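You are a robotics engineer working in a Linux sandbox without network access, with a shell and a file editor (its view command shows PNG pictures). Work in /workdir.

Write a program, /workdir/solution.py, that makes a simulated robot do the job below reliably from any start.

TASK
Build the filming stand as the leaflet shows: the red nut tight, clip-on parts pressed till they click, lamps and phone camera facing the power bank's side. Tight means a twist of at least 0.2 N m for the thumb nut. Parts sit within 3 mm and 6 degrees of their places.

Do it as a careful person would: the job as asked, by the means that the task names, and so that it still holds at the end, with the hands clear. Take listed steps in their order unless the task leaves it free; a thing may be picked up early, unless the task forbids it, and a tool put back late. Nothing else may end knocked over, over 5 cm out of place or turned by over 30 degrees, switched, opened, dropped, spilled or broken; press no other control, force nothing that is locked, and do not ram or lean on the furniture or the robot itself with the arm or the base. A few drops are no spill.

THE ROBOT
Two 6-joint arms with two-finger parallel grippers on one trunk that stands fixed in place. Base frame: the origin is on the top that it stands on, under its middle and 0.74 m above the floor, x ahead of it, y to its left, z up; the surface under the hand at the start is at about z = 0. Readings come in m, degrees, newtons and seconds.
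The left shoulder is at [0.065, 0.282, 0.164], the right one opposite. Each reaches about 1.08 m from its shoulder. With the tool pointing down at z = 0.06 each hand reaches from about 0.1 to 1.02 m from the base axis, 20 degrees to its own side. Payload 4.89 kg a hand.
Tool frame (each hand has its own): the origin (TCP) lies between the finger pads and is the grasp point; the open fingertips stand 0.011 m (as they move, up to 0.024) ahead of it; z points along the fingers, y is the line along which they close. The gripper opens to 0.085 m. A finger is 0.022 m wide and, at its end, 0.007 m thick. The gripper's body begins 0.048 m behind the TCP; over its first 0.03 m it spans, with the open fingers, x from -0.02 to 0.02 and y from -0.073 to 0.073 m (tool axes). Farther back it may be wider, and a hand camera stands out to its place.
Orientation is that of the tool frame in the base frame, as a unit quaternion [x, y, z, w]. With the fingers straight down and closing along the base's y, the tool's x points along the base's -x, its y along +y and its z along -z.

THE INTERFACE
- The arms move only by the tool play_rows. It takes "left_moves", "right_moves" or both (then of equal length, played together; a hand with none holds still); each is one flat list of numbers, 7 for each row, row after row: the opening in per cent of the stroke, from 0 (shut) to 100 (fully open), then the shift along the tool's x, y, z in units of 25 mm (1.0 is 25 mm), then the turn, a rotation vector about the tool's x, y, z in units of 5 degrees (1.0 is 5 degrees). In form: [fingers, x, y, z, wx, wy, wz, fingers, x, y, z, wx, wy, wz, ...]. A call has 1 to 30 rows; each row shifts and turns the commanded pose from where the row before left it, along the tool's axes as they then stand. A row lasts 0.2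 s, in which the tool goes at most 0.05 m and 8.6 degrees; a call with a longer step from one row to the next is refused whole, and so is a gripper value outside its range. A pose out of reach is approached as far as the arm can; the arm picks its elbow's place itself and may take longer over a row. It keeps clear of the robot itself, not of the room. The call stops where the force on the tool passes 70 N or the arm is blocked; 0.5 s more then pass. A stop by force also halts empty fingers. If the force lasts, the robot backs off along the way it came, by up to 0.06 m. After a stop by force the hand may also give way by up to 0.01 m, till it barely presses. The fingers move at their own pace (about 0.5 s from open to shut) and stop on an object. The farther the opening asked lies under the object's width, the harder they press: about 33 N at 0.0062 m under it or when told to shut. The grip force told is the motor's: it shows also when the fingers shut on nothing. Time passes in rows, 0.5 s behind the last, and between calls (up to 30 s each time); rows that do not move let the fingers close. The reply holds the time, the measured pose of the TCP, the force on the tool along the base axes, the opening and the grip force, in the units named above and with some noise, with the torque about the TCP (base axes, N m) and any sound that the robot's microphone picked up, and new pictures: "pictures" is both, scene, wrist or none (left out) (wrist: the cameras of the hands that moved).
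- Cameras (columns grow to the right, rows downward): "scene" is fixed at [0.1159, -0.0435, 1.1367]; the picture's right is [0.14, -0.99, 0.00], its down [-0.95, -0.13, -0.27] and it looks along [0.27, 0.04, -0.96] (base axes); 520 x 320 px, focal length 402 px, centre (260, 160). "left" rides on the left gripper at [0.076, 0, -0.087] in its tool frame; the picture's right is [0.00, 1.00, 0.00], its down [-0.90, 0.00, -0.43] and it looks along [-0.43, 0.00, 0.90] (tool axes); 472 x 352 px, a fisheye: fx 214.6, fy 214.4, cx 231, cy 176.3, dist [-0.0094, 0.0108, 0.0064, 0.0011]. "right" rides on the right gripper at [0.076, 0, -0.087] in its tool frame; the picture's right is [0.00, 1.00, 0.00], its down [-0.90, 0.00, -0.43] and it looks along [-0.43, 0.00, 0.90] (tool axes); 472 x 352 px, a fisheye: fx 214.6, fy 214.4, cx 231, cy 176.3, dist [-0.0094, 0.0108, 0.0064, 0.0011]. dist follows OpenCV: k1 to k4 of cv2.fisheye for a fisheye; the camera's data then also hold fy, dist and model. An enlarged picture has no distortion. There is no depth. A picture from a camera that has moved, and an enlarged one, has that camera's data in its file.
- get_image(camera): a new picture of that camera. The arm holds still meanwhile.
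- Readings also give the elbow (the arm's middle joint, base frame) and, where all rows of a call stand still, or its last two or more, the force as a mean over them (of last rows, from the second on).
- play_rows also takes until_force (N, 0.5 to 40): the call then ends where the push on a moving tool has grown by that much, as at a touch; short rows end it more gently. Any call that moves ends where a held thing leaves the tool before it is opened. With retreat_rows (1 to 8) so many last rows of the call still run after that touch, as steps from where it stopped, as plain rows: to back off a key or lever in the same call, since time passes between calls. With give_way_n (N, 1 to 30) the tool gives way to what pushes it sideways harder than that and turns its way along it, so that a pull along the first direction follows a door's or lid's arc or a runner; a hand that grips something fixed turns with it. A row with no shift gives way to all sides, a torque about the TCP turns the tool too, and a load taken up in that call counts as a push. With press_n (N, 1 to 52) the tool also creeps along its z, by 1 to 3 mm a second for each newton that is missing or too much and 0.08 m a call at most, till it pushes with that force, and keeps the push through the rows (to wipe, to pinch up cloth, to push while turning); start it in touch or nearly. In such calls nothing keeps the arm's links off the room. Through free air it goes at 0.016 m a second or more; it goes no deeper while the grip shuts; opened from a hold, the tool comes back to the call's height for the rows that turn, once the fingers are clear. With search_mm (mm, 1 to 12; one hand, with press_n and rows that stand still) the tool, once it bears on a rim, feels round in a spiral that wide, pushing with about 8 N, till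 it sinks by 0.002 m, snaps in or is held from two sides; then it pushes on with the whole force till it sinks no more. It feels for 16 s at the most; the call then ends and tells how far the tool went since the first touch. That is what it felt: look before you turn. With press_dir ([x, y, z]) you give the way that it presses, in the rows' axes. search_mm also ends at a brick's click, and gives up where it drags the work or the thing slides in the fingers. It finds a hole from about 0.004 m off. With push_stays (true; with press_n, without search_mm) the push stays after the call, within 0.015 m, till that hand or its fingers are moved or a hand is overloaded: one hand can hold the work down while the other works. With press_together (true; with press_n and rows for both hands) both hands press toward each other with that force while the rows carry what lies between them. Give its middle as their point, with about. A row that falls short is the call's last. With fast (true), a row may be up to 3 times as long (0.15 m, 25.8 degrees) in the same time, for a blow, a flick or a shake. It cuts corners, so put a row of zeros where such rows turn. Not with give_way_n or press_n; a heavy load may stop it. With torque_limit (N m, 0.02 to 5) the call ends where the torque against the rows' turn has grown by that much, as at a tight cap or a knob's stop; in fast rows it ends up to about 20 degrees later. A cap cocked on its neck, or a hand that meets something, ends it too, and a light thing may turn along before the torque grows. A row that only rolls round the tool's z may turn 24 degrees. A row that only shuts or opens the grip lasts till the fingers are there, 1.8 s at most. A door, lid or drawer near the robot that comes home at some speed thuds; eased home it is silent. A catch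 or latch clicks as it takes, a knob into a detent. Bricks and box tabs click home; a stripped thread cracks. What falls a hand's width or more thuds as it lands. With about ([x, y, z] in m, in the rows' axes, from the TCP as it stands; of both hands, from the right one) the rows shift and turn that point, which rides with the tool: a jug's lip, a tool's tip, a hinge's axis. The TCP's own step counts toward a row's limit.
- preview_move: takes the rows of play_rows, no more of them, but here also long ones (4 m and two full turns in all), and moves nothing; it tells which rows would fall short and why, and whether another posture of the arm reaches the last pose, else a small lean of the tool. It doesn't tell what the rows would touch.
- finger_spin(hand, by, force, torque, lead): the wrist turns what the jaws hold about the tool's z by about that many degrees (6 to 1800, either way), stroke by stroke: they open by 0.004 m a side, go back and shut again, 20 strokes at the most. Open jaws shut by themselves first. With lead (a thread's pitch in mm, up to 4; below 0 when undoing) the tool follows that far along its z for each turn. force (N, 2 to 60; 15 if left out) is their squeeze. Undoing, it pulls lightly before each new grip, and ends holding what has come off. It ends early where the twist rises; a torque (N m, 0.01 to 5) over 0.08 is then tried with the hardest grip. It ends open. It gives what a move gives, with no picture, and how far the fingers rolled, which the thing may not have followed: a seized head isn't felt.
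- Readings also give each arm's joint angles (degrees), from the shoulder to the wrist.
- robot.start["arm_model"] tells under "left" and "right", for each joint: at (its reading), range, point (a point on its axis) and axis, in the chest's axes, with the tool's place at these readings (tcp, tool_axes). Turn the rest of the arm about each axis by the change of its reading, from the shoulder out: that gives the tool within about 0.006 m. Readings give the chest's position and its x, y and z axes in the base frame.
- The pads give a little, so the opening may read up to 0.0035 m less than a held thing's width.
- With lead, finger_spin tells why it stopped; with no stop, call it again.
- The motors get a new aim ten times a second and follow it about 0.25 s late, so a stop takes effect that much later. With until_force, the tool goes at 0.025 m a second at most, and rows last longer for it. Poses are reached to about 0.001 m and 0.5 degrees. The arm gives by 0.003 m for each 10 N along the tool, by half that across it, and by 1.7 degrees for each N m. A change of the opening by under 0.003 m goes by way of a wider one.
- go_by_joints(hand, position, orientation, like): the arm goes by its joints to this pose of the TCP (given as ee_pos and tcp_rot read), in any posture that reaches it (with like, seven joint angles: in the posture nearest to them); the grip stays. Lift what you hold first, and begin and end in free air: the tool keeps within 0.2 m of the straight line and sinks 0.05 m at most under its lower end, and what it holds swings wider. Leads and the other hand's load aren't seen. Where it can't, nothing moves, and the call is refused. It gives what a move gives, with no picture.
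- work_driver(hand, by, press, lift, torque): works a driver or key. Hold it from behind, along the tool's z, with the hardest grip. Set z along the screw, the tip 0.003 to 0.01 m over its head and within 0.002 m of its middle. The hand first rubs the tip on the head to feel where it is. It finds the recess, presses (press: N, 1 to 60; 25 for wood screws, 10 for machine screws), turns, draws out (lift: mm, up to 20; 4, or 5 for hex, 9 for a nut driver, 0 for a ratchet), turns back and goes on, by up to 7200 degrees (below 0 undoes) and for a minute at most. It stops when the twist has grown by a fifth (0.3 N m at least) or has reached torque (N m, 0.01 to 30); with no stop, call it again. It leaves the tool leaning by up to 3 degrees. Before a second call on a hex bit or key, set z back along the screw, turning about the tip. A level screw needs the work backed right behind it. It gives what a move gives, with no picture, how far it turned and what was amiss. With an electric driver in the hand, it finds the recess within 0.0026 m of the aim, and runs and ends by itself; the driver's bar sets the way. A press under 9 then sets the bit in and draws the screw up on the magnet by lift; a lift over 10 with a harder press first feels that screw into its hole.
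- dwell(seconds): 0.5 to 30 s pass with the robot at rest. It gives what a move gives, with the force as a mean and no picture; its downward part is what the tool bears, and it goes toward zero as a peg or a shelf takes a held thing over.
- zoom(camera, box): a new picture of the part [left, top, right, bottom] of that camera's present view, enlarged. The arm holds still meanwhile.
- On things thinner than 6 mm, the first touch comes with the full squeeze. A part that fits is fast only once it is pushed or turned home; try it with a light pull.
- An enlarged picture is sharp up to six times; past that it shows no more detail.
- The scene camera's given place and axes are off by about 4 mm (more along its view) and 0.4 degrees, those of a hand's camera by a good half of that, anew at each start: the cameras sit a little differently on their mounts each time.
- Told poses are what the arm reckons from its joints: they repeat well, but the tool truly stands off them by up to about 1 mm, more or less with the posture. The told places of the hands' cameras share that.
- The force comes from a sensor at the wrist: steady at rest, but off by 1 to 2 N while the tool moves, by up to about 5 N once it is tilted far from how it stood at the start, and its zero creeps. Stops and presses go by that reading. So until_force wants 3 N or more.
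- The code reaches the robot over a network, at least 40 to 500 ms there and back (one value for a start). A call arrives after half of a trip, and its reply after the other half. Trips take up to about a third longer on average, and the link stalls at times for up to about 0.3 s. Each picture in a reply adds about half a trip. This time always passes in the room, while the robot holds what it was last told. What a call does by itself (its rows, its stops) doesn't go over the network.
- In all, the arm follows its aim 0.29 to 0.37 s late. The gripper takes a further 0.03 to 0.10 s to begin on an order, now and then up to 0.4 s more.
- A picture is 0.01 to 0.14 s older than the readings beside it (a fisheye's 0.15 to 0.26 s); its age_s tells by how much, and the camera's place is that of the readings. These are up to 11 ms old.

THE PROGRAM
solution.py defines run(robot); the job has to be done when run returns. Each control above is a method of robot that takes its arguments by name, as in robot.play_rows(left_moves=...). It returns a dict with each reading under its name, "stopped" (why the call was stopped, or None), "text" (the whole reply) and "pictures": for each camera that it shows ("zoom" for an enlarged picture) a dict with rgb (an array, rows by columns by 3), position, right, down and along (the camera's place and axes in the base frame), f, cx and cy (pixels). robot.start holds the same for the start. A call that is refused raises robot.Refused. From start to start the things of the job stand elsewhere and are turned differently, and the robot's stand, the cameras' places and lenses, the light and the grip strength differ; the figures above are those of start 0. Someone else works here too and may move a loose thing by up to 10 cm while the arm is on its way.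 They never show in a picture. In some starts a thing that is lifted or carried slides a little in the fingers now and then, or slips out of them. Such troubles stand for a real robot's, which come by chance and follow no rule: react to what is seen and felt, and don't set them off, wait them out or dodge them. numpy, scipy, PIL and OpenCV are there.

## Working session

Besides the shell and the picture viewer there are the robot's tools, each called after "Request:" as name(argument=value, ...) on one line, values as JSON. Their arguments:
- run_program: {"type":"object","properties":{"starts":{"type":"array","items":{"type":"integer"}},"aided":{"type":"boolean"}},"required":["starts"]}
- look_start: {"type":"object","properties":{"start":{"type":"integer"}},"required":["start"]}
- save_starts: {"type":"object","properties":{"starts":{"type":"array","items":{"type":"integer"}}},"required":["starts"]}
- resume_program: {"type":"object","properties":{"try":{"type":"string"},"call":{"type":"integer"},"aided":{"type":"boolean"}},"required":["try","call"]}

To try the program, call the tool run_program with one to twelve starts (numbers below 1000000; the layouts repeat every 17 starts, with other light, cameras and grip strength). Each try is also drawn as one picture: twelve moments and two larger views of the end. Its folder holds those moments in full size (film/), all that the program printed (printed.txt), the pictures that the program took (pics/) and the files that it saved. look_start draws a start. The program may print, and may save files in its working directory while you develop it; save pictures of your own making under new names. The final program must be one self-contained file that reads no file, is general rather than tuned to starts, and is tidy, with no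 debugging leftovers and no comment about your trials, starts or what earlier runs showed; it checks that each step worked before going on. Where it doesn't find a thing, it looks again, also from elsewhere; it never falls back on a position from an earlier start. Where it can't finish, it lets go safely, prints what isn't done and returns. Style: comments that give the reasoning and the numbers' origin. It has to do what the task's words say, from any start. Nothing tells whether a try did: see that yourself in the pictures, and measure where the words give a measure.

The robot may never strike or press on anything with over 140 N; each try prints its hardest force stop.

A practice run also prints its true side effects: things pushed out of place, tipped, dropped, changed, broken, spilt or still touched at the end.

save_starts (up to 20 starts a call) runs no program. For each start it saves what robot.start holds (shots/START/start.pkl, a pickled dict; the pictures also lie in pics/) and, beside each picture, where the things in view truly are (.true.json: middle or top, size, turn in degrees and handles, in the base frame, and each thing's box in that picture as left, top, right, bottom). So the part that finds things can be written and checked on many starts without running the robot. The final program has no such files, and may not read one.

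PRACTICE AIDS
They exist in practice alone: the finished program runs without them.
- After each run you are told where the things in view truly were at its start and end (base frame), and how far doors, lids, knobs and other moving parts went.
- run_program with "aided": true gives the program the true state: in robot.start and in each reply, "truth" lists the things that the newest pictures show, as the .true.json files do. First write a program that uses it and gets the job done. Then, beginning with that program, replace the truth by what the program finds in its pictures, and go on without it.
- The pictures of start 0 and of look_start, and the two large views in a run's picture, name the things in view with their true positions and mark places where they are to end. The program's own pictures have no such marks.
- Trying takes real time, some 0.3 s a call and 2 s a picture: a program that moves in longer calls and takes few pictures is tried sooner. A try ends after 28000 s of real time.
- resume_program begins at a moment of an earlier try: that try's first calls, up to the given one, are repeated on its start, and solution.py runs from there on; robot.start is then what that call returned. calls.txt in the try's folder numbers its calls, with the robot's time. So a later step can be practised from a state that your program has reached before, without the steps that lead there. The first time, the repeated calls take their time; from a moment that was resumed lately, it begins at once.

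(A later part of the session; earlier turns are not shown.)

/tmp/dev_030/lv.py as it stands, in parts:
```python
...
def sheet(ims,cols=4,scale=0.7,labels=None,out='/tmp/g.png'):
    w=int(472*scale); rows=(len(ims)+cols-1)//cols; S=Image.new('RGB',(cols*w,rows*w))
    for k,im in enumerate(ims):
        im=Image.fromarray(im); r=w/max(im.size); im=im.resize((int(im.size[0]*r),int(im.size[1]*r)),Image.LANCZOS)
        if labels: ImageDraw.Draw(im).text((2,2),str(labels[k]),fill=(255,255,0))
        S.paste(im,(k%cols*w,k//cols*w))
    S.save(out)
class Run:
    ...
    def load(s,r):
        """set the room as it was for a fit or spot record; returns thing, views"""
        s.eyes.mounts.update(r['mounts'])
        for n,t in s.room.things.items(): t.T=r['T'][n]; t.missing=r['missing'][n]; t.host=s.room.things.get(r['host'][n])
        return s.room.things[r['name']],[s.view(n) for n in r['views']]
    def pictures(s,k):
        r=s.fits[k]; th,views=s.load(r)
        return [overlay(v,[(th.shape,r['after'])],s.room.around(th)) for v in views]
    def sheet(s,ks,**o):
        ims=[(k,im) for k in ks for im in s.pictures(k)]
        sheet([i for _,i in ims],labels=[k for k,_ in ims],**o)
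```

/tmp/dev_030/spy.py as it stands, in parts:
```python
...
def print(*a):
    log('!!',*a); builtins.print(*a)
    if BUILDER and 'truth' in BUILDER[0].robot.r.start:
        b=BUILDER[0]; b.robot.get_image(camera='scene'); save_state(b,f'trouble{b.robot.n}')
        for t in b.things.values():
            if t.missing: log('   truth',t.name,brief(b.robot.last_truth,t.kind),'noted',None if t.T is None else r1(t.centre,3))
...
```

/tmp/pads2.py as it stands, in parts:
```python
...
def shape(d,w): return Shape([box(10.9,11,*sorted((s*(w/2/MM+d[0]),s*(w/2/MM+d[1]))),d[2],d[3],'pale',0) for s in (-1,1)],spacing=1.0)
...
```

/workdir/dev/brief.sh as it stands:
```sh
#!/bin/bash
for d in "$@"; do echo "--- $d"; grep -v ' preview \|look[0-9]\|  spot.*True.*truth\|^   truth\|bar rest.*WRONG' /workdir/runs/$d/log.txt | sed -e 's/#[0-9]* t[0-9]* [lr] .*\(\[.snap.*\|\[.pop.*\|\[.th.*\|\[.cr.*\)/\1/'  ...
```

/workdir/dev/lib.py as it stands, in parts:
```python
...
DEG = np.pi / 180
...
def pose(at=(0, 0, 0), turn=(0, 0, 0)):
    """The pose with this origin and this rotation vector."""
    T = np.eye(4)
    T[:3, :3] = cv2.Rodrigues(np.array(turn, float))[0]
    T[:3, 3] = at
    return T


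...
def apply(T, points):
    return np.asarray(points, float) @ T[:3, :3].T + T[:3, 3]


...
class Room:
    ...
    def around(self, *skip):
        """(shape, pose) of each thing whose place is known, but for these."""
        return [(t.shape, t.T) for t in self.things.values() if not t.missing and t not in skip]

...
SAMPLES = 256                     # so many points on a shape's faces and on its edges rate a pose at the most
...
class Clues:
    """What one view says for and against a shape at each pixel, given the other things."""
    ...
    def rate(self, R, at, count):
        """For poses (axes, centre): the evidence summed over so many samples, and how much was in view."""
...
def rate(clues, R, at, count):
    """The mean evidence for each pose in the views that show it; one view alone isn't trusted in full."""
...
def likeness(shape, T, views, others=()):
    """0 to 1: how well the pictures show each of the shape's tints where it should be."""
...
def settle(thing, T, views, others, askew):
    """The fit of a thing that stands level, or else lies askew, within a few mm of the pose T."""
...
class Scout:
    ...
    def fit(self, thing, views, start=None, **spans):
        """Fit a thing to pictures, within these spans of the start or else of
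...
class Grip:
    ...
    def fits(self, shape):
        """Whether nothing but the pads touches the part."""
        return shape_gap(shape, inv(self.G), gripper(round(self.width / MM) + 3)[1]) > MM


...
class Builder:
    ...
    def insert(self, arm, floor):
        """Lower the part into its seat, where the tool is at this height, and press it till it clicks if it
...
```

```bash
cd /workdir; cat dev/lv.py | head -c 3500; sed -n 1,58p dev/p5_parts.py; cat dev/p8_find.py
```

```text
"""Offline access to a run's records: R=Run('runs/022_start1'); R.view(n), R.fit(k), R.sheet(ks)"""
import sys,pickle,glob; sys.path.insert(0,'/workdir/dev')
from lib import *
import lib as L, fake, grid
from PIL import Image, ImageDraw
def diff(A,B,axes=None):
    R=(A if axes is None else axes)[:3,:3]
    return f"{np.round(R.T@(B[:3,3]-A[:3,3])/MM,1)} {np.round(R.T@A[:3,:3]@turn_of(inv(A)@B)/DEG,1)}"
def overlay(view,items,others=()):
    im=(255*(view.rgb/255.)**0.6).astype('uint8')
    for shape,T in items:
        t=Trace(view,shape,T,others,0.001)
        for p,o in zip(t.pixels,t.outline):
            x,y=np.rint(p).astype(int); im[y:y+2,x:x+2]=(255,0,0) if o else (0,200,255)
    return im
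def sheet(ims,cols=4,scale=0.7,labels=None,out='/tmp/g.png'):
    w=int(472*scale); rows=(len(ims)+cols-1)//cols; S=Image.new('RGB',(cols*w,rows*w))
    for k,im in enumerate(ims):
        im=Image.fromarray(im); r=w/max(im.size); im=im.resize((int(im.size[0]*r),int(im.size[1]*r)),Image.LANCZOS)
        if labels: ImageDraw.Draw(im).text((2,2),str(labels[k]),fill=(255,255,0))
        S.paste(im,(k%cols*w,k//cols*w))
    S.save(out)
class Run:
    def __init__(s,d):
        d=d if '/' in d else glob.glob(f'/workdir/runs/{d}')[0]
        s.d=d; s.recs=[]; f=open(d+'/rec.pkl','rb')
        while True:
            try: s.recs.append(pickle.load(f))
            except Exception: break
        s.of=lambda kind:[r for r in s.recs if r['kind']==kind]
        s.start=s.of('start')[-1]['start']; robot=fake.Fake(0,L); robot.start=s.start
        s.room=Room(robot); s.scout=Scout(s.room); s.eyes=s.scout.eyes; s.views={r['n']:r for r in s.of('view')}; s.fits=s.of('fit'); s.spots=s.of('spot'); s.cache={}
        files=sorted(glob.glob(d+'/pics/*_zoom.png'),key=lambda p:int(p.split('/')[-1].split('_')[0]))
        s.files=dict(zip(sorted(s.views),files[len(files)-len(s.views):] if len(files)>len(s.views)+1 else files))
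    def view(s,n):
        v=s.views[n]; T=v.get('told',v.get('T'))
        for h,a in s.room.arms.items(): a.read(v['arms'][h])
        if n not in s.cache:
            rgb=np.array(Image.open(s.files[n]).convert('RGB'))
            w=s.cache[n]=View(dict(rgb=rgb,position=T[:3,3],right=T[:3,0],down=T[:3,1],along=T[:3,2],f=v['f'],cx=v['centre'][0]+.5,cy=v['centre'][1]+.5),v['T'] if 'T' in v else T@s.eyes.mounts[v['camera']],s.eyes.screens()); w.camera=v['camera']; w.n=n; w.truth=v['truth']
        return s.cache[n]
    def load(s,r):
        """set the room as it was for a fit or spot record; returns thing, views"""
        s.eyes.mounts.update(r['mounts'])
        for n,t in s.room.things.items(): t.T=r['T'][n]; t.missing=r['missing'][n]; t.host=s.room.things.get(r['host'][n])
        return s.room.things[r['name']],[s.view(n) for n in r['views']]
    def pictures(s,k):
        r=s.fits[k]; th,views=s.load(r)
        return [overlay(v,[(th.shape,r['after'])],s.room.around(th)) for v in views]
    def sheet(s,ks,**o):
        ims=[(k,im) for k in ks for im in s.pictures(k)]
        sheet([i for _,i in ims],labels=[k for k,_ in ims],**o)
# ----------------------------------------------------------------------------
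# The kit. Sizes are in mm, measured in close-ups of the parts. Each part's frame
# has z up from its underside and its front (the power bank's side) towards -y.
# ----------------------------------------------------------------------------

def both_sides(x0, x1, *rest):
    return [box(-x1, -x0, *rest), box(x0, x1, *rest)]


SHAPES = {
    "foot": Shape([box(-85, 85, -68, 68, 0, 16, "dark", 1.0)]
                  + frame(0, 30, (16.7, 16.7), (10.6, 10.6), 16, 40, "dark")
                  + frame(0, -36, (51, 27), (47.1, 23.2), 16, 23, "dark"), spacing=2.5),
    "power bank": Shape([box(-46, 46, -22, 22, 0, 22, "yellow", 2.0), box(-29, 29, -3.5, 3.5, 21, 22.05, "label")]),
    "column": Shape([box(-18, 18, -18, 18, 106, 110, "metal", 0.4), box(-6.9, 6.9, -6.9, 6.9, 110, 117.5, "metal", 1.2),
                     disc(0, 0, 3.8, 117.5, 126.3, "pale"), disc(0, 0, 3.8, 126.3, 128, "pale", 2.7),
                     box(-10, 10, -10, 10, 0, 106, "pale", 0.8)]),
    "bar": Shape(both_sides(7.3, 150, -28, 28, 0, 8, "dark", 0.4)
                 + [box(-7.3, 7.3, -28, 6.7, 0, 8, "dark", 0.4), box(-7.3, 7.3, 21.3, 28, 0, 8, "dark", 0.4),
                    box(-20, 20, -20, -14, 8, 18, "bright", 1.2), disc(60, 15, 4, 8, 19, "bright")]
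                 + both_sides(114, 130, -2, 6, 8, 18, "bright", 1.2), spacing=2.0),
    "nut": Shape([disc(0, 0, 13.15, 0, 10.8, "red")], [bore(0, 0, 4.1, 10.8), bore(0, 0, 4.1, 0, -1)], 1.0),
    "cradle": Shape([box(-36, 36, -10, 10, 10, 15, "dark"), box(-36, 36, -10, -4.3, 15, 31, "dark"),
                     box(-36, 36, 4.3, 10, 15, 31, "dark")] + frame(0, 0, (36, 10), (20.3, 3.3), 0, 10, "dark")),
    "microphone": Shape([disc(0, 0, 12.8, 0, 12.6, "dark"), disc(0, 0, 7.85, 12.6, 56, "pale"),
                         disc(0, 0, 7.95, 56, 73, "dark"), disc(0, 0, 7.95, 73, 75, "dark", 6)], spacing=1.2),
    "lamp": Shape([box(-17, 17, -13, 13, 0, 12, "dark"), box(-27, 27, -13, 13, 12, 66, "dark"),
                   box(-27, 27, -20.6, -13, 12, 16.5, "dark"), box(-23, 23, -13.05, -12, 17, 63, "bright")]
                  + both_sides(23.7, 27, -17.2, -13, 16.5, 60.3, "dark")
                  + both_sides(19.1, 27, -20.6, -17.2, 16.5, 60.3, "dark")),
    "windshield": Shape([disc(0, 0, 16, 0, 26, "green")] + dome(16, 26, "green"), [bore(0, 0, 9, 0, -1)], 1.2),
    "blue filter": Shape([box(-23, 23, -1.5, 1.5, 0, 68, "blue", 0.5)]),
    "orange filter": Shape([box(-23, 23, -1.5, 1.5, 0, 68, "orange", 0.5)]),
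    "phone": Shape([box(-68, 68, -4, 4, 0, 66, "purple", 1.5), box(-63, 63, 3, 4.05, 5, 61, "glass"),
                    box(-55, -46, -4.05, -3, 46.5, 55.5, "glass"), box(-42, -33, -4.05, -3, 46.5, 55.5, "glass")]),
    "block": Shape([box(-120, 120, -50, 50, 0, 10, "wood")]
                   + frame(-35, 29, (75, 11), (68.7, 4.8), 10, 26, "wood")
                   + frame(-79.5, -31, (30.5, 8), (24, 2.3), 10, 26, "wood")
                   + frame(2.5, -31, (30.5, 8), (24, 2.3), 10, 26, "wood")
                   + frame(91.5, 0, (19, 19), (11, 11), 10, 28, "wood"), spacing=3.0),
    "bar rest": Shape(both_sides(84, 96, -35, 35, 0, 12, "wood") + [box(-84, 84, -6, 6, 0, 6, "wood")], spacing=2.0),
    # The leaflet leans; the two finished stands printed at its foot serve to find it.
    "leaflet": Shape([box(25, 179, 36, 62, -3, 0.3, "ink", 0), box(59, 145, 10, 74, -3, 0.3, "ink", 0),
                      box(-141, -60, 52, 72, -3, 0.05, "ink"), box(-125, -80, 15, 29, -3, 0.05, "ink"),
                      box(-210, 210, 0, 322, -3, 0, "pale"), box(-200, 200, 30, 310, -20, -3, "pale")], spacing=4.0),
}

# How things stand at the start, where that isn't simply upright on the table. The block's
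# floor is 10 mm up, and it has a socket for the column. The bar lies on its 12 mm high rest, or with one edge on it.
THIN = ("phone", "blue filter", "orange filter")  # these can't stand by themselves
RESTS = {"leaflet": [pose(turn=(55 * DEG, 0, 0))], **{name: [flat(0, 0, 0.01)] for name in THIN},
         "column": [np.eye(4), flat(0, 0, 0.01)],
         "bar": [flat(0, 0, 0.011)] + [pose((0, 0, 0.008), (roll * DEG, 0, 0)) for roll in (-15, 15)]}

# The leaflet's steps in order: the part, its host, its place on that, how deep the two engage,
# and whether it clips on. Bank and column are one step; the column would be in the hand's way.
# Left and right are as the leaflet shows them, from the power bank's side.
Step = collections.namedtuple("Step", "host place depth clips")
# ----------------------------------------------------------------------------
# Finding a thing whose place is not known: very many poses are guessed and rated
# roughly, the best are improved by small random changes, and then fitted properly
# ----------------------------------------------------------------------------

TABLE = (0.0, -0.58, 0.72, 0.58)  # the part of the table that is searched: x and y, from and to
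SAMPLES = 256                     # so many points on a shape's faces and on its edges rate a pose at the most
BINS = 6                          # an edge's direction in a picture is told to 30 degrees


def scatter(count):
    """Points in the unit square of which any first few lie evenly (the R2 sequence)."""
    return np.arange(1, count + 1)[:, None] * (0.7548776662, 0.5698402910) % 1


def sphere(count):
    height, angle = 2 * scatter(count)[:, 0] - 1, 2 * np.pi * scatter(count)[:, 1]
    return np.column_stack([np.sqrt(1 - height ** 2)[:, None] * np.column_stack([np.cos(angle), np.sin(angle)]), height])


DIRECTIONS = sphere(300)  # about 12 degrees apart
FLIPS = np.array([(-1, -1, 1), (1, -1, -1), (-1, 1, -1)])  # half turns about z, x and y


@functools.cache
def aspects(shape):
    """For each direction, what is seen of a shape from there (about its centre): points on the faces,
    on the edges and a step along these; the faces' solids; and what each of the points counts."""
    points, solids, weights = [], [], []
    for d in DIRECTIONS:
        eye, across = shape.centre + (0.3 + shape.reach) * d, unit(np.cross(d, (0.3, 0.5, 0.8)))
        rays = shape.centre + shape.reach * (2 * scatter(2500) - 1) @ [across, np.cross(d, across)] - eye
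        depth, solid = shape.first_hit(eye, eye + rays, 0.0)
        hits = np.flatnonzero(np.isfinite(depth))
        faces = np.resize(hits, SAMPLES)
        p, tangent, outline = shape.edges(eye)
        weight = np.linalg.norm(np.cross(tangent, d), axis=1) * np.where(outline, 1.0, 0.5)
        edges = np.searchsorted(np.cumsum(weight), scatter(SAMPLES)[:, 0] * weight.sum())
        points.append([eye + depth[faces, None] * rays[faces], p[edges], p[edges] + MM * tangent[edges]])
        solids.append(solid[faces])
        weights.append((len(hits), weight.sum()))
    return (np.array(points) - shape.centre).astype(np.float32), np.array(solids), weights / np.mean(weights, axis=0)


class Clues:
    """What one view says for and against a shape at each pixel, given the other things."""

    def __init__(self, view, shape, others):
        self.view, self.shape = view, shape
        self.depth = view.backdrop(others)
        names, self.layer = np.unique(shape.tints, return_inverse=True)
        # A tint counts for a pose only where nothing else accounts for it, and its absence against.
        shown = np.array([view.tints[name] for name in names], np.float32) / 255
        news = [0 if name in LACKS else view.open_table([(s, T) for s, T in others if {name, "ink"} & set(s.tints)])
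                for name in names]
        self.faces = np.array([tint * new - (1 - tint) for tint, new in zip(shown, news)])

    def rate(self, R, at, count):
        """For poses (axes, centre): the evidence summed over so many samples, and how much was in view."""
        view, (points, solids, weights) = self.view, aspects(self.shape)
        k = (np.einsum("nij,ni->nj", R, view.eye - at) @ DIRECTIONS.T).argmax(1)
        axes = (view.T[:3, :3].T @ R).transpose(0, 2, 1).astype(np.float32)
        local = points[k, :, :count] @ axes[:, None] + apply(inv(view.T), at).astype(np.float32)[:, None, None]
        pixels = local[..., :2] / np.maximum(local[..., 2:], 0.01) * view.f + view.centre.astype(np.float32)
        along = pixels[:, 2] - pixels[:, 1]
        bins = np.rint(np.arctan2(along[..., 1], along[..., 0]) * (BINS / np.pi)).astype(int) % BINS
        column, row = (np.clip(pixels[:, :2, :, i] + 0.5, 0, view.size[i] - 1).astype(int) for i in (0, 1))
        depth = self.depth[row, column]
        seen = local[:, :2, :, 2] < depth + 0.006
        faces = self.faces[self.layer[solids[k, :count]], row[:, 0], column[:, 0]] * seen[:, 0]
        edges = (view.creases[bins, row[:, 1], column[:, 1]] / np.float32(128) - 0.4) * seen[:, 1]
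        # Edges count only as far as the tints between them are right.
        right = 1 + np.minimum(faces, 0).sum(1) / (seen[:, 0].sum(1) + 1e-9)
        return weights[k, 0] * faces.mean(1) + weights[k, 1] * edges.mean(1) * right, (depth > 0).mean((1, 2))


def rate(clues, R, at, count):
    """The mean evidence for each pose in the views that show it; one view alone isn't trusted in full."""
    total, views = np.zeros(len(at)), np.ones(len(at))
    for clue in clues:
        near = clue.view.shows(at, clue.shape.reach)
        if near.any():
            evidence, framed = clue.rate(R[near], at[near], count)
            total[near] += evidence
            views[near] += framed
    return total / views


class Relief:
    """A map of the height of the highest of these things, or of the table."""

    def __init__(self, things):
        self.upper = np.zeros((450, 540), np.float32)
        for shape, T in things:
            points = apply(T, shape.skin(0.003))
            np.maximum.at(self.upper, self.cells(points), points[:, 2])
        self.lower = cv2.erode(self.upper, np.ones((5, 5)))

    @staticmethod
    def cells(points):
        return tuple(np.clip((points[..., k] + margin) / 0.003, 0, size - 1).astype(int)
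                     for k, margin, size in ((0, 0.3, 450), (1, 0.8, 540)))

    def sunk(self, points):
        """How deep each point lies under the map, at least and at most."""
        cells = self.cells(points)
        return [heights[cells] - points[..., 2] for heights in (self.lower, self.upper)]


def guesses(shape, clues, others, area, rests, yaws):
    """The likeliest poses of a shape, the best first. It stands as in one of the rests,
    turned within the yaws, or without rests it lies in any way on anything."""
    dice = np.random.default_rng(0)
    skin = dice.permutation(shape.skin(0.006) - shape.centre)[:150].astype(np.float32)
    # It may lie under the bar as well as on it, but nothing stays on the steep leaflet, whose print looks like the parts.
    level = [(s, T) for s, T in others if s is not SHAPES["leaflet"]]
    low = [(s, T) for s, T in level if T[2, 3] < 0.1 and s is not SHAPES["bar"]]
    grounds = [] if rests else [Relief(level), Relief(low)]

    def sunk(R, at):
        points = skin @ R.transpose(0, 2, 1).astype(np.float32) + at[:, None].astype(np.float32)
        return np.array([ground.sunk(points) for ground in grounds])

    def draw(xy):
        count = len(xy)
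        spin = Rotation.from_rotvec(np.outer(dice.uniform(*yaws, count), (0, 0, 1)))
        if rests:
            rest = np.array(rests)[dice.integers(len(rests), size=count)]
            return spin.as_matrix() @ rest[:, :3, :3], np.column_stack([xy, rest[:, 2, :3] @ shape.centre + rest[:, 2, 3]])
        # Half of the guesses lie flat on a face, the others lean.
        lean = Rotation.from_rotvec(dice.normal(0, 25 * DEG, (count, 3)) * dice.integers(2, size=(count, 1)))
        R = (spin * lean * Rotation.create_group("O")[dice.integers(24, size=count)]).as_matrix()
        heights = sunk(R, np.pad(xy, ((0, 0), (0, 1)))).max(-1).reshape(4, count)
        return R, np.column_stack([xy, np.choose(dice.integers(4, size=count), heights)])

    def distinct(R, at, ratings, count, distance, angle):
        chosen, free = [], np.ones(len(at), bool)
        while len(chosen) < count and free.any():
            chosen.append(np.where(free, ratings, -np.inf).argmax())
            free &= ((np.linalg.norm(at - at[chosen[-1]], axis=1) > distance)
                     | ((R * R[chosen[-1]]).sum((1, 2)) < 1 + 2 * np.cos(angle) - 1e-6))
        return R[chosen], at[chosen]

    size = min(shape.reach, 0.06)
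    effort = 1 if rests else 3
    R, at = draw(area[:2] + scatter(12000 * effort) * np.subtract(area[2:], area[:2]))
    sites = distinct(R, at, rate(clues, R, at, 24), 12 * effort, 0.7 * size, np.pi)[1]
    sites = [draw(site[:2] + dice.normal(0, 0.004 + size / 4, (700 * effort, 2))) for site in sites]
    sites = [distinct(R, at, rate(clues, R, at, 32), 4 + 2 * effort, 0.01, 25 * DEG) for R, at in sites]
    R, at = (np.concatenate(column) for column in zip(*sites))
    shift, turn = ((1, 1, 0), (0, 0, 1)) if rests else ((1, 1, 1), (1, 1, 1))
    for k, step in enumerate(np.geomspace(0.006, 0.0006, 16)):
        if k == 8 and np.ptp(yaws) > np.pi:  # The parts look much the same turned round or over, so that is tried with the best.
            over = [(R[:4] * signs, at[:4] + (R[:4] - R[:4] * signs) @ skin.mean(0)) for signs in FLIPS[:1 if rests else 3]]
            R, at = (np.concatenate(column) for column in zip((R, at), *over))
        steps = step * dice.uniform(0.3, 1.3, (len(at), 32, 1)) * (np.arange(32) > 0)[:, None]
        turns = (steps * dice.normal(size=(len(at), 32, 3)) * turn).reshape(-1, 3) * 1.5 / shape.reach
        R = Rotation.from_rotvec(turns).as_matrix() @ np.repeat(R, 32, axis=0)
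        at = (at[:, None] + steps * dice.normal(size=(len(at), 32, 3)) * shift).reshape(-1, 3)
        ratings = rate(clues, R, at, 64 if k < 11 else 128)
        if grounds:  # It doesn't hover, and only a little of it can sink into a slot.
            least, most = sunk(R, at).swapaxes(0, 1)
            ratings -= 30 * (np.maximum(least, 0).mean(-1) + np.maximum(-most.max(-1) - 0.002, 0)).min(0)
        best = ratings.reshape(-1, 32).argmax(1) + 32 * np.arange(len(at) // 32)
        R, at = distinct(R[best], at[best], ratings[best], max(8, int(0.78 * len(best))), 0.004, 10 * DEG)
    return [pose(a, Rotation.from_matrix(r).as_rotvec()) @ pose(-shape.centre) for r, a in zip(R, at)]


def likeness(shape, T, views, others=()):
    """0 to 1: how well the pictures show each of the shape's tints where it should be."""
    skin, shares = shape.skin(0.004), {}
    points = apply(T, skin)
    for view in views:
        pixels = view.project(points)
        seen = view.inside(pixels)
        seen[seen] = ~view.blocked(points[seen], others)
        if seen.any():
            eye = apply(inv(T), view.eye)
            depth, solid = shape.first_hit(eye, skin[seen], 0.0)
            # Points near the outline are left out: a ray must pass through 1.5 mm of the thing.
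            solid_enough = np.isfinite(depth) & np.isfinite(shape.first_hit(eye, skin[seen], 0.7 * MM)[0])
            for tint in set(shape.tints[solid[solid_enough]]):
                at = pixels[seen][solid_enough & (shape.tints[solid] == tint)]
                shares.setdefault(tint, []).extend(sample(view.tints[tint], at) / 255)
    weights = [min(len(values), 20) for values in shares.values()]
    return np.average([np.mean(values) for values in shares.values()], weights=weights) if shares else 0.0


def laid_level(thing, T):
    """The pose into which a thing at T would settle on a level surface at its lowest point."""
    middle, hull = thing.skin.mean(0), ConvexHull(thing.skin).equations
    down = hull[:, :3] @ T[:3, :3].T
    angles = np.arccos(np.clip(-down[:, 2], -1, 1))
    # Of the faces of its hull that are nearly below, it takes the one that lets its middle sink lowest.
    k = (-hull @ (*middle, 1) + 0.002 * angles + (angles > angles.min() + 20 * DEG)).argmin()
    centre = apply(T, middle)
    T = pose(centre, unit(np.cross(down[k], (0, 0, -1))) * angles[k]) @ pose(-centre) @ T
    low = apply(T, thing.skin)[:, 2].min()
    return raised(T, -low) if low < 0.005 else T


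def settle(thing, T, views, others, askew):
    """The fit of a thing that stands level, or else lies askew, within a few mm of the pose T."""
    shape = thing.shape
    turn, spans = 0.003 / shape.reach, dict(x=0.003, y=0.003, z=0.0004)
    if askew:
        spans.update(z=0.003, rx=2 * turn, ry=turn)
    if not shape.round.all() or not askew and abs(T[2, 2]) < 0.9:
        spans.update(rz=turn)
    axes = pose(apply(T, shape.centre), turn_of(T) if askew else (0, 0, 0))
    return Fit(shape, T, views, freedoms(axes, **spans), others, searched=0)


def locate(thing, views, others, area, rests, decoys):
    """The likeliest pose of the thing in these pictures, with its rank and its merit (0 to 1).
    The decoys are places at which a close look has not shown it as it seemed to lie."""
    shape, found = thing.shape, []
    clues, yaws = [Clues(view, shape, others) for view in views], (-np.pi, np.pi)
    if thing.kind == "leaflet":  # it stands at the back and faces the robot
        area, yaws = (0.5, *area[1:]), (-130 * DEG, -50 * DEG)
    for guess in guesses(shape, clues, others, area, rests, yaws):
        near = [view for view in views if view.shows(apply(guess, shape.centre), shape.reach)]
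        for start, askew in [(guess, thing.kind == "bar")] if rests else [(laid_level(thing, guess), False), (guess, True)]:
            fit = settle(thing, start, near, others, askew)
            points = apply(fit.T, thing.skin)
            gaps = np.min([np.full(len(points), 1.0)] + [s.distance(apply(inv(T), points)) for s, T in others], axis=0)
            # It can't be inside anything, and only leans where it has something to lean on.
            trust = 1 - 0.6 * ramp(np.mean(gaps < -0.002), 0.03, 0.3)
            trust *= 1 if rests or not askew else 0.95 if gaps.min() < 0.004 else 0.7
            rating = trust * rate(clues, fit.T[None, :3, :3], apply(fit.T, shape.centre)[None], SAMPLES)[0]
            merit = fit.score * likeness(shape, fit.T, near, others)
            merit *= 0.7 ** sum(np.linalg.norm(apply(fit.T, shape.centre) - decoy) < 0.04 for decoy in decoys)
            # Where nothing tells top from bottom, it is taken to be upright.
            found.append((rating * np.sqrt(merit) * (1 + 0.03 * fit.T[2, 2]), merit * min(1.0, rating / 0.3), fit.T))
    return max(found, key=lambda find: find[0])
```

```bash
cd /workdir; export OMP_NUM_THREADS=1 OPENBLAS_NUM_THREADS=1; cat > /tmp/a.py <<'E'
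import sys; sys.path.insert(0,'/workdir/dev')
from lv import *
R=Run('031_start106')
last=None
for n,v in sorted(R.views.items()):
    for t in v['truth']:
        if t['name']=='phone cradle':
            k=(t['centre'],t['yaw'],t.get('tilt'))
            if k!=last and 360<n<700: print(n,k)
            last=k
ims=[];lab=[]
for k in (22,23,24,26,27):
    r=R.fits[k]; th,views=R.load(r)
    ims+=[(255*(views[-1].rgb/255.)**0.5).astype('uint8'),R.pictures(k)[-1]]; lab+=[k,k]
sheet(ims,cols=4,scale=0.8,labels=lab)
E
timeout 200 python3 /tmp/a.py | head -c 2000
```

```text
388 ([0.195, 0.488, 0.01], 76.0, 90)
439 ([0.195, 0.489, 0.039], 76.0, 90)
447 ([0.239, 0.2, 0.046], -90.0, 180)
465 ([0.24, 0.2, 0.016], -90.0, 180)
478 ([0.299, -0.002, 0.184], -125.0, 180)
581 ([0.33, -0.026, 0.15], -125.0, 180)
```

View /tmp/g.png

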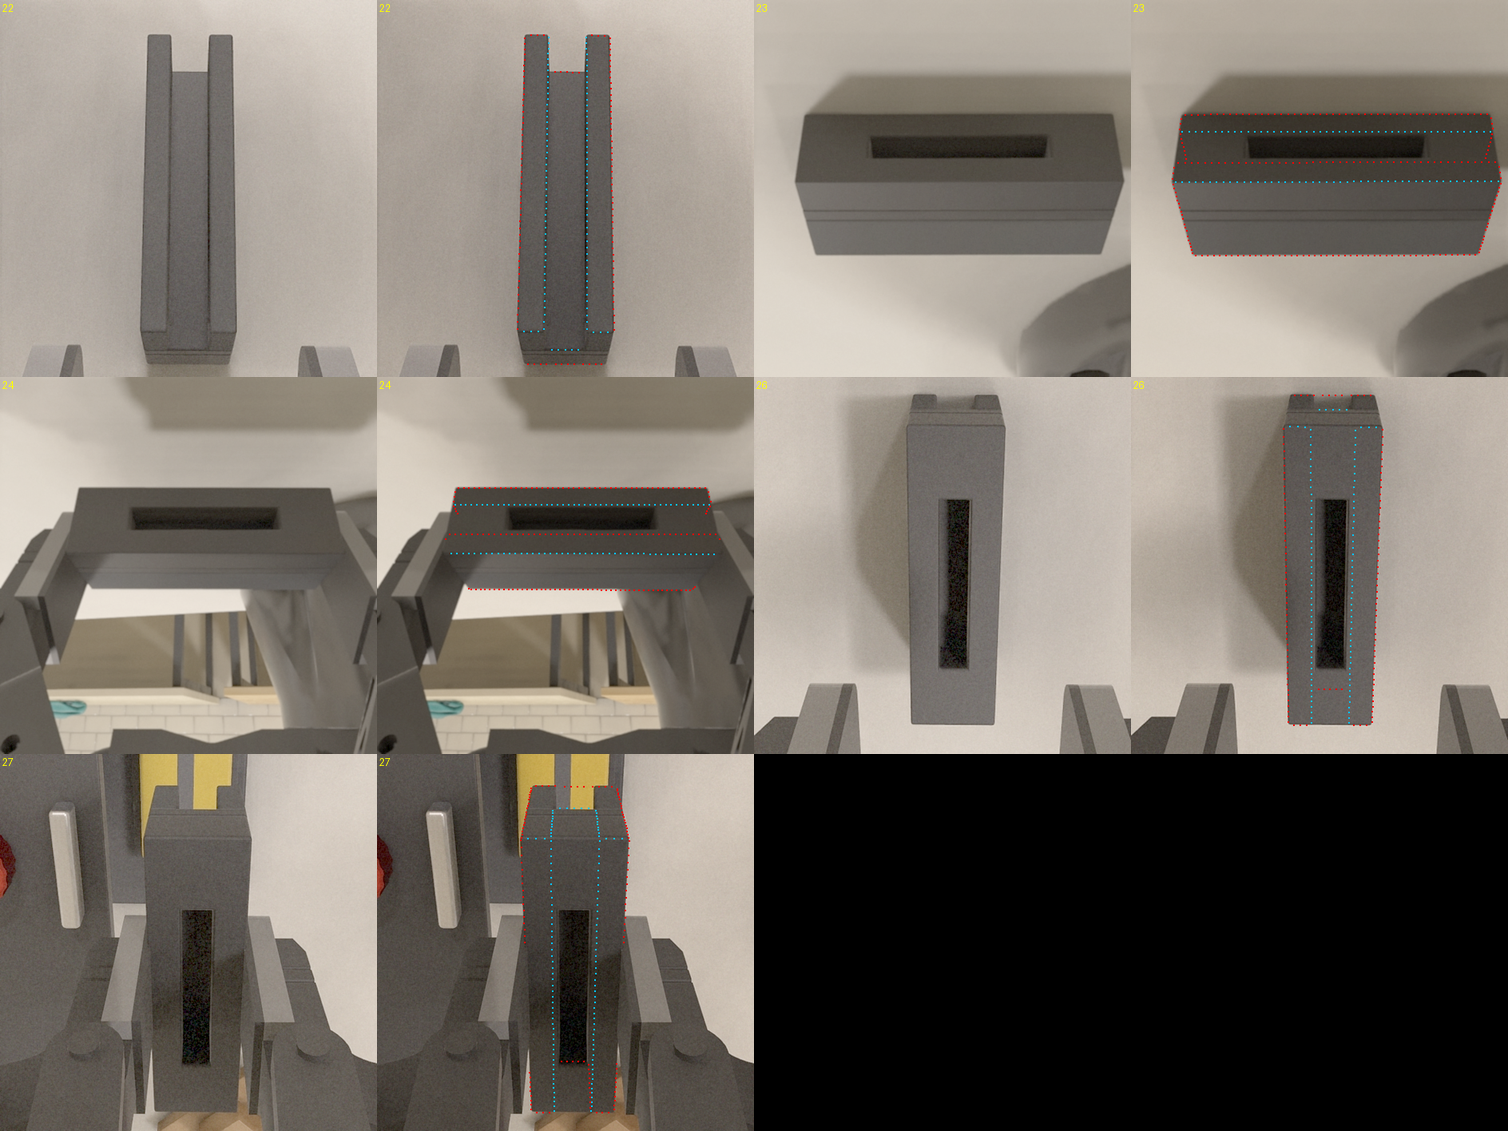

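```bash
cd /workdir; export OMP_NUM_THREADS=1 OPENBLAS_NUM_THREADS=1; sed -n '/^class Fit/,$p' dev/p3_view.py; cat > /tmp/a.py <<'E'
import sys,time; sys.path.insert(0,'/workdir/dev')
from lv import *
R=Run('031_start106')
def flips(th,T): return [T]+[T@pose(th.shape.centre,np.pi*a)@pose(-th.shape.centre) for a in np.eye(3)]
for r in R.spots:
    if r['name']=='cradle' and r['fallen']:
        th,views=R.load(r); o=R.room.around(th); clues=[Clues(v,th.shape,o) for v in views]
        for T in flips(th,r['after']):
            f=settle(th,T,views,o,False); print('spot',len(views),round(f.score,2),round(f.support,2),round(likeness(th.shape,f.T,views,o),2),rate(clues,f.T[None,:3,:3],apply(f.T,th.shape.centre)[None],SAMPLES)[0].round(2))
for k in (22,23,26):
    r=R.fits[k]; th,views=R.load(r); t0=time.time()
    for T in flips(th,r['after']):
        th.T=T; f=R.scout.fit(th,views,x=0.002,y=0.002,rz=2*DEG,z=0.0005); print(k,round(f.score,2),round(f.support,2),round(time.time()-t0,1))
E
timeout 200 python3 /tmp/a.py | head -c 2000
```

```text
class Fit:
    """The pose at which a shape's edges lie on those of the pictures.

    The first three freedoms are searched on a grid, then all are refined by
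    robust least squares. score is the share of the outline that lies on an edge;
    support the same for just those edges that fix the first or else the second
    freedom (a bar that is off lengthwise still has its long edges right); seen
    the share of the shape's edge points that were in plain view."""

    def __init__(self, shape, T, views, free, others=(), searched=3):
        self.shape, self.T, self.views, self.others = shape, T, views, others
        self.motions, self.spans = free
        self.gone = np.zeros(len(self.spans))
        corners = apply(T, list(itertools.product(*zip(shape.low, shape.high))))
        # How far a unit of each motion moves the shape's farthest corner
        self.lever = np.array([np.linalg.norm(m[:3] + np.cross(m[3:], corners), axis=1).max()
                               for m in self.motions])
        self.score = self.support = self.seen = 0.0
        self.traces = []
        spans = self.spans[:searched]
        while (spans * self.lever[:searched]).max(initial=0) > 1.2 * MM:
            spans = self._search(spans)
        for width in (1.2, 0.8, 0.5, 0.4):
            self._refine(width * MM)

    def _trace(self, span):
        traces = [Trace(view, self.shape, self.T, self.others, span) for view in self.views]
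        self.traces = [t for t in traces if len(t.points) > 5]
        return self.traces

    def _step(self, amounts):
        self.gone += amounts
        self.T = nudge(self.T, amounts @ self.motions, apply(self.T, self.shape.centre))

    def _search(self, spans):
        count = len(spans)
        lengths = spans * self.lever[:count]
        cell = max(lengths.max() / 7, 0.4 * MM)
        axes = [np.linspace(-s, s, 2 * int(np.ceil(n / cell)) + 1) for s, n in zip(spans, lengths)]
        grid = np.stack(np.meshgrid(*axes), -1).reshape(-1, count)
        total = -0.02 * (((grid + self.gone[:count]) / self.spans[:count]) ** 2).mean(1)
        traces = self._trace(np.linalg.norm(lengths))
        for trace in traces:
            blur = max(0.6 * cell * trace.scale, 0.7)
            merit = cv2.dilate(trace.merit(), np.ones((1, 2 * int(blur * 0.7) + 1), np.uint8))
            merit = cv2.GaussianBlur(merit, (2 * int(2 * blur) + 1, 1), 0.6 * blur)
            rows = np.arange(0, len(merit), len(merit) // 250 + 1)
            at = np.rint(grid @ trace.pull(self.motions[:count])[rows].T).astype(int) + trace.radius
            hits = merit[rows, np.clip(at, 0, 2 * trace.radius)]
            total += hits @ trace.weight[rows] / trace.weight[rows].sum() / len(traces)
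        self._step(np.pad(grid[total.argmax()], (0, len(self.spans) - count)))
        return np.minimum(spans, 2.0 * cell / self.lever[:count])

    def _refine(self, width):
        # The spans serve as a weak prior, which holds what the pictures can't tell.
        stiff = np.diag(1 / self.spans ** 2)
        rows, gaps, weights, widths = [], [], [], []
        for trace in self._trace(3 * width):
            tolerance = max(width * trace.scale, 0.9)
            trace.gap, trace.sure = trace.nearest(tolerance)
            rows.append(trace.pull(self.motions) / trace.scale)
            gaps.append(trace.gap / trace.scale)
            weights.append(trace.sure * trace.weight)
            widths.append(np.full(len(trace.gap), tolerance / trace.scale))
        if not rows:
            self.score = self.support = self.seen = 0.0
            return
        J, gap, weight, width = (np.concatenate(c) for c in (rows, gaps, weights, widths))
        step = np.zeros(len(self.spans))
        for _ in range(4):
            # Neighbouring points share their errors, so each counts as good to 3 widths only.
            w = weight / (1 + ((gap - J @ step) / width) ** 2) ** 2 / (3 * width) ** 2
            normal = J.T @ (w[:, None] * J) + stiff
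            step = np.linalg.solve(normal, J.T @ (w * gap) - stiff @ self.gone)
        self._step(step)
        self.doubt = np.sqrt(np.diag(np.linalg.inv(normal)))
        full = np.concatenate([t.weight for t in self.traces])
        on_edge = weight * np.exp(-0.5 * ((gap - J @ step) / width) ** 2)
        self.score = float(on_edge.sum() / full.sum())
        self.support = float((on_edge @ J[:, :2] ** 2 / (full @ J[:, :2] ** 2)).min())
        self.seen = max(len(t.points) / len(self.shape.edges(apply(inv(self.T), t.view.eye))[0])
                        for t in self.traces)


spot 3 0.66 0.61 0.99 1.32
spot 3 0.68 0.66 0.99 1.12
spot 3 0.68 0.66 0.99 1.13
spot 3 0.66 0.61 0.99 1.32
spot 6 0.63 0.61 0.99 1.47
spot 6 0.7 0.66 0.99 1.37
spot 6 0.7 0.66 0.99 1.38
spot 6 0.63 0.61 0.99 1.45
22 0.94 0.92 0.0
22 0.79 0.63 0.0
22 0.79 0.63 0.1
22 0.94 0.92 0.1
23 0.64 0.56 0.0
23 0.94 0.93 0.0
23 0.94 0.93 0.1
23 0.64 0.56 0.1
26 0.72 0.71 0.0
26 0.92 0.88 0.0
26 0.92 0.88 0.0
26 0.72 0.71 0.1
```

```bash
cd /workdir; for s in 102 104 105 107 108 109; do echo "--- $s"; grep -v ' preview ' runs/031_start$s/log.txt | grep -E '^DROP |^!!|^   truth|picked.*pinch|put down|handed|unload|shove' | cut -c1-150 | sed -e 's/noted.*//; s/Trying again: the //' ; done | head -c 12000; cat dev/mv.py
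```

```text
--- 102
DROP column from [0.341, 0.162, 0.127] 7/12
!! column slipped out of the fingers.
   truth column [([0.325, 0.245, 0.015], 105.0, 'tilt', 86, [-0.008, 0.038])] 
!! column and its place can't be made out.
   truth foot [([0.326, 0.092, 0.02], -178.0, 'tilt', 0, [0.0, 0.04])] 
!! fingers closed to 0 mm at the left lamp.
   truth left lamp [([0.218, -0.382, 0.033], 37.0, 'tilt', 0, [0.0, 0.066]), ([0.326, -0.122, 0.033], 49.0, 'tilt', 0, [0.0, 0.066])] 
DROP windshield from [0.296, -0.002, 0.228] 14/18
!! windshield slipped out of the fingers.
   truth windshield [([0.295, -0.002, 0.02], -53.0, 'tilt', 0, [0.0, 0.04])] 
!! blue filter slipped out of the fingers.
   truth blue filter [([0.413, 0.425, 0.044], -93.0, 'tilt', 2, [0.01, 0.078])] 
DROP blue filter from [0.481, 0.126, 0.247] 14/17
!! blue filter slipped out of the fingers.
   truth blue filter [([0.487, 0.091, 0.002], -171.0, 'tilt', 90, [0.0, 0.003])] 
  shove 909
!! blue filter had to be pushed to where a hand can get at it.
   truth blue filter [([0.527, 0.099, 0.002], -180.0, 'tilt', 90, [0.0, 0.003])] 
!! fingers closed to 0 mm at the blue filter.
   truth blue filter [([0.521, 0.099, 0.002], -178.0, 'tilt', 90, [0.0, 0.003])] 
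  picked blue filter left tilt 60/30 pinch #1001 w46.0 F[1.3, 1.6, 3.6]
  handed True 1031
!! The stand is built.
--- 104
DROP cradle from [0.246, 0.209, 0.171] 10/22
!! cradle slipped out of the fingers.
   truth cradle [([0.256, 0.197, 0.01], -133.0, 'tilt', 90, [0.0, 0.02])] 
  put down False 365
  handed True 391
DROP windshield from [0.249, -0.15, 0.181] 9/18
!! windshield slipped out of the fingers.
   truth windshield [([0.23, -0.17, 0.02], 67.0, 'tilt', 0, [0.0, 0.04])] 
DROP phone from [0.454, 0.166, 0.145] 10/24
!! phone slipped out of the fingers.
   truth phone [([0.484, 0.14, 0.011], -142.0, 'tilt', 94, [0.0, 0.022])] 
  picked phone left tilt 90/6 pinch #857 w65.9 F[0.3, 1.9, -0.2]
  handed True 886
!! The stand is built.
--- 105
!! power bank slipped out of the fingers.
   truth power bank [([0.265, -0.076, 0.027], -97.0, 'tilt', 0, [0.016, 0.038])] 
DROP column from [0.28, -0.052, 0.123] 14/19
!! column slid, and hangs by 8 mm between the fingers.
  put down True 150
!! bar slipped out of the fingers.
   truth bar [([0.419, -0.136, 0.018], 75.0, 'tilt', 3, [0.0, 0.037])] 
DROP left lamp from [0.212, -0.218, 0.199] 21/28
!! left lamp slipped out of the fingers.
   truth left lamp [([0.212, -0.217, 0.167], 46.0, 'tilt', 0, [0.134, 0.2]), ([0.43, -0.365, 0.033], -35.0, 'tilt', 0, [0.0, 0.066])] 
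!! blue filter is no longer where it was.
   truth blue filter [([0.347, 0.341, 0.044], -91.0, 'tilt', 0, [0.01, 0.078])] 
DROP orange filter from [0.345, 0.259, 0.207] 6/21
!! orange filter slipped out of the fingers.
   truth orange filter [([0.345, 0.259, 0.044], -91.0, 'tilt', 0, [0.01, 0.078])] 
!! The stand is built.
--- 107
!! fingers closed to 0 mm at the power bank.
   truth power bank [([0.228, 0.217, 0.011], -177.0, 'tilt', 0, [0.0, 0.022])] 
  put down True 200
DROP cradle from [0.376, 0.148, 0.195] 12/18
!! cradle slipped out of the fingers.
   truth cradle [([0.142, 0.157, 0.01], 99.0, 'tilt', 90, [0.0, 0.02])] 
  picked cradle left tilt 60/30 pinch #427 w72.0 F[-0.5, 1.4, 1.1]
  put down True 444
DROP right lamp from [0.367, -0.095, 0.213] 15/17
!! right lamp slipped out of the fingers.
   truth right lamp [([0.368, -0.095, 0.167], -100.0, 'tilt', 0, [0.134, 0.2]), ([0.384, 0.149, 0.167], -100.0, 'tilt', 0, [0.134, 0.2])] 
!! blue filter is no longer where it was.
   truth blue filter [([0.393, 0.374, 0.044], -89.0, 'tilt', 0, [0.01, 0.078])] 
DROP orange filter from [0.4, 0.269, 0.304] 12/27
!! orange filter slipped out of the fingers.
   truth orange filter [([0.426, 0.271, 0.035], -89.0, 'tilt', 44, [0.01, 0.061])] 
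  picked orange filter left tilt 135/2 pinch #885 w46.0 F[-0.0, 1.4, 0.3]
  handed True 911
!! phone is no longer where it was.
   truth phone [([0.453, 0.332, 0.043], -89.0, 'tilt', 0, [0.01, 0.076])] 
!! phone slipped out of the fingers.
   truth phone [([0.454, 0.327, 0.043], -90.0, 'tilt', 0, [0.01, 0.076])] 
!! The stand is built.
--- 108
DROP microphone from [0.131, -0.184, 0.248] 9/19
!! microphone slipped out of the fingers.
   truth microphone [([0.131, -0.184, 0.038], -73.0, 'tilt', 0, [0.0, 0.075])] 
DROP left lamp from [0.337, -0.284, 0.273] 15/31
!! left lamp slipped out of the fingers.
   truth left lamp [([0.181, -0.38, 0.033], 136.0, 'tilt', 0, [0.0, 0.066]), ([0.337, -0.285, 0.033], 130.0, 'tilt', 0, [0.0, 0.066])] 
!! right lamp is no longer where it was.
   truth right lamp [([0.228, -0.466, 0.033], 131.0, 'tilt', 0, [0.0, 0.066]), ([0.306, 0.037, 0.167], -85.0, 'tilt', 0, [0.134, 0.2])] 
DROP blue filter from [0.338, 0.113, 0.249] 16/21
!! blue filter slipped out of the fingers.
   truth blue filter [([0.304, 0.111, 0.002], -87.0, 'tilt', 90, [0.0, 0.003])] 
  picked blue filter left tilt 120/30 pinch #778 w46.0 F[-0.6, 0.1, -0.8]
  handed True 807
!! The stand is built.
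--- 109
DROP column from [0.261, -0.096, 0.155] 17/21
!! column slipped out of the fingers.
   truth column [([0.26, -0.094, 0.08], -96.0, 'tilt', 0, [0.016, 0.144])] 
!! left lamp slipped out of the fingers.
   truth left lamp [([0.312, -0.185, 0.017], -168.0, 'tilt', 91, [-0.001, 0.035]), ([0.257, -0.226, 0.033], 42.0, 'tilt', 0, [0.0, 0.066])] 
  picked left lamp right tilt 90/45 pinch #510 w66.0 F[2.8, -0.8, 2.4]
  put down False 513
  handed True 539
DROP windshield from [0.384, -0.152, 0.238] 8/20
!! windshield slipped out of the fingers.
   truth windshield [([0.384, -0.154, 0.02], 143.0, 'tilt', 0, [0.0, 0.04])] 
DROP phone from [0.376, 0.116, 0.153] 8/17
!! phone slipped out of the fingers.
   truth phone [([0.336, 0.152, 0.021], -128.0, 'tilt', 90, [0.0, 0.041])] 
  picked phone left tilt 90/15 pinch #909 w66.0 F[-0.3, -0.4, -0.2]
  handed True 936
!! The stand is built.
"""mv.py run a b: the moves between two call numbers"""
import sys,pickle,numpy as np
f=open(f'/workdir/runs/{sys.argv[1]}/rec.pkl','rb')
while True:
    try: m=pickle.load(f)
    except Exception: break
    if m['kind']=='move' and int(sys.argv[2])<=m['n']<=int(sys.argv[3]):
        print(m['n'],m['hand'][0],'p',np.round(np.array(m['pos'])*1000,1).tolist(),'F',np.round(m['F'],1).tolist(),'M',np.round(m['M'],2).tolist(),'w',round(m['w']*1000,1),len(m['rows'] or [])//7,m['opts'] or '',(m['stopped'] or '')[:28],m['heard'] or '')
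```

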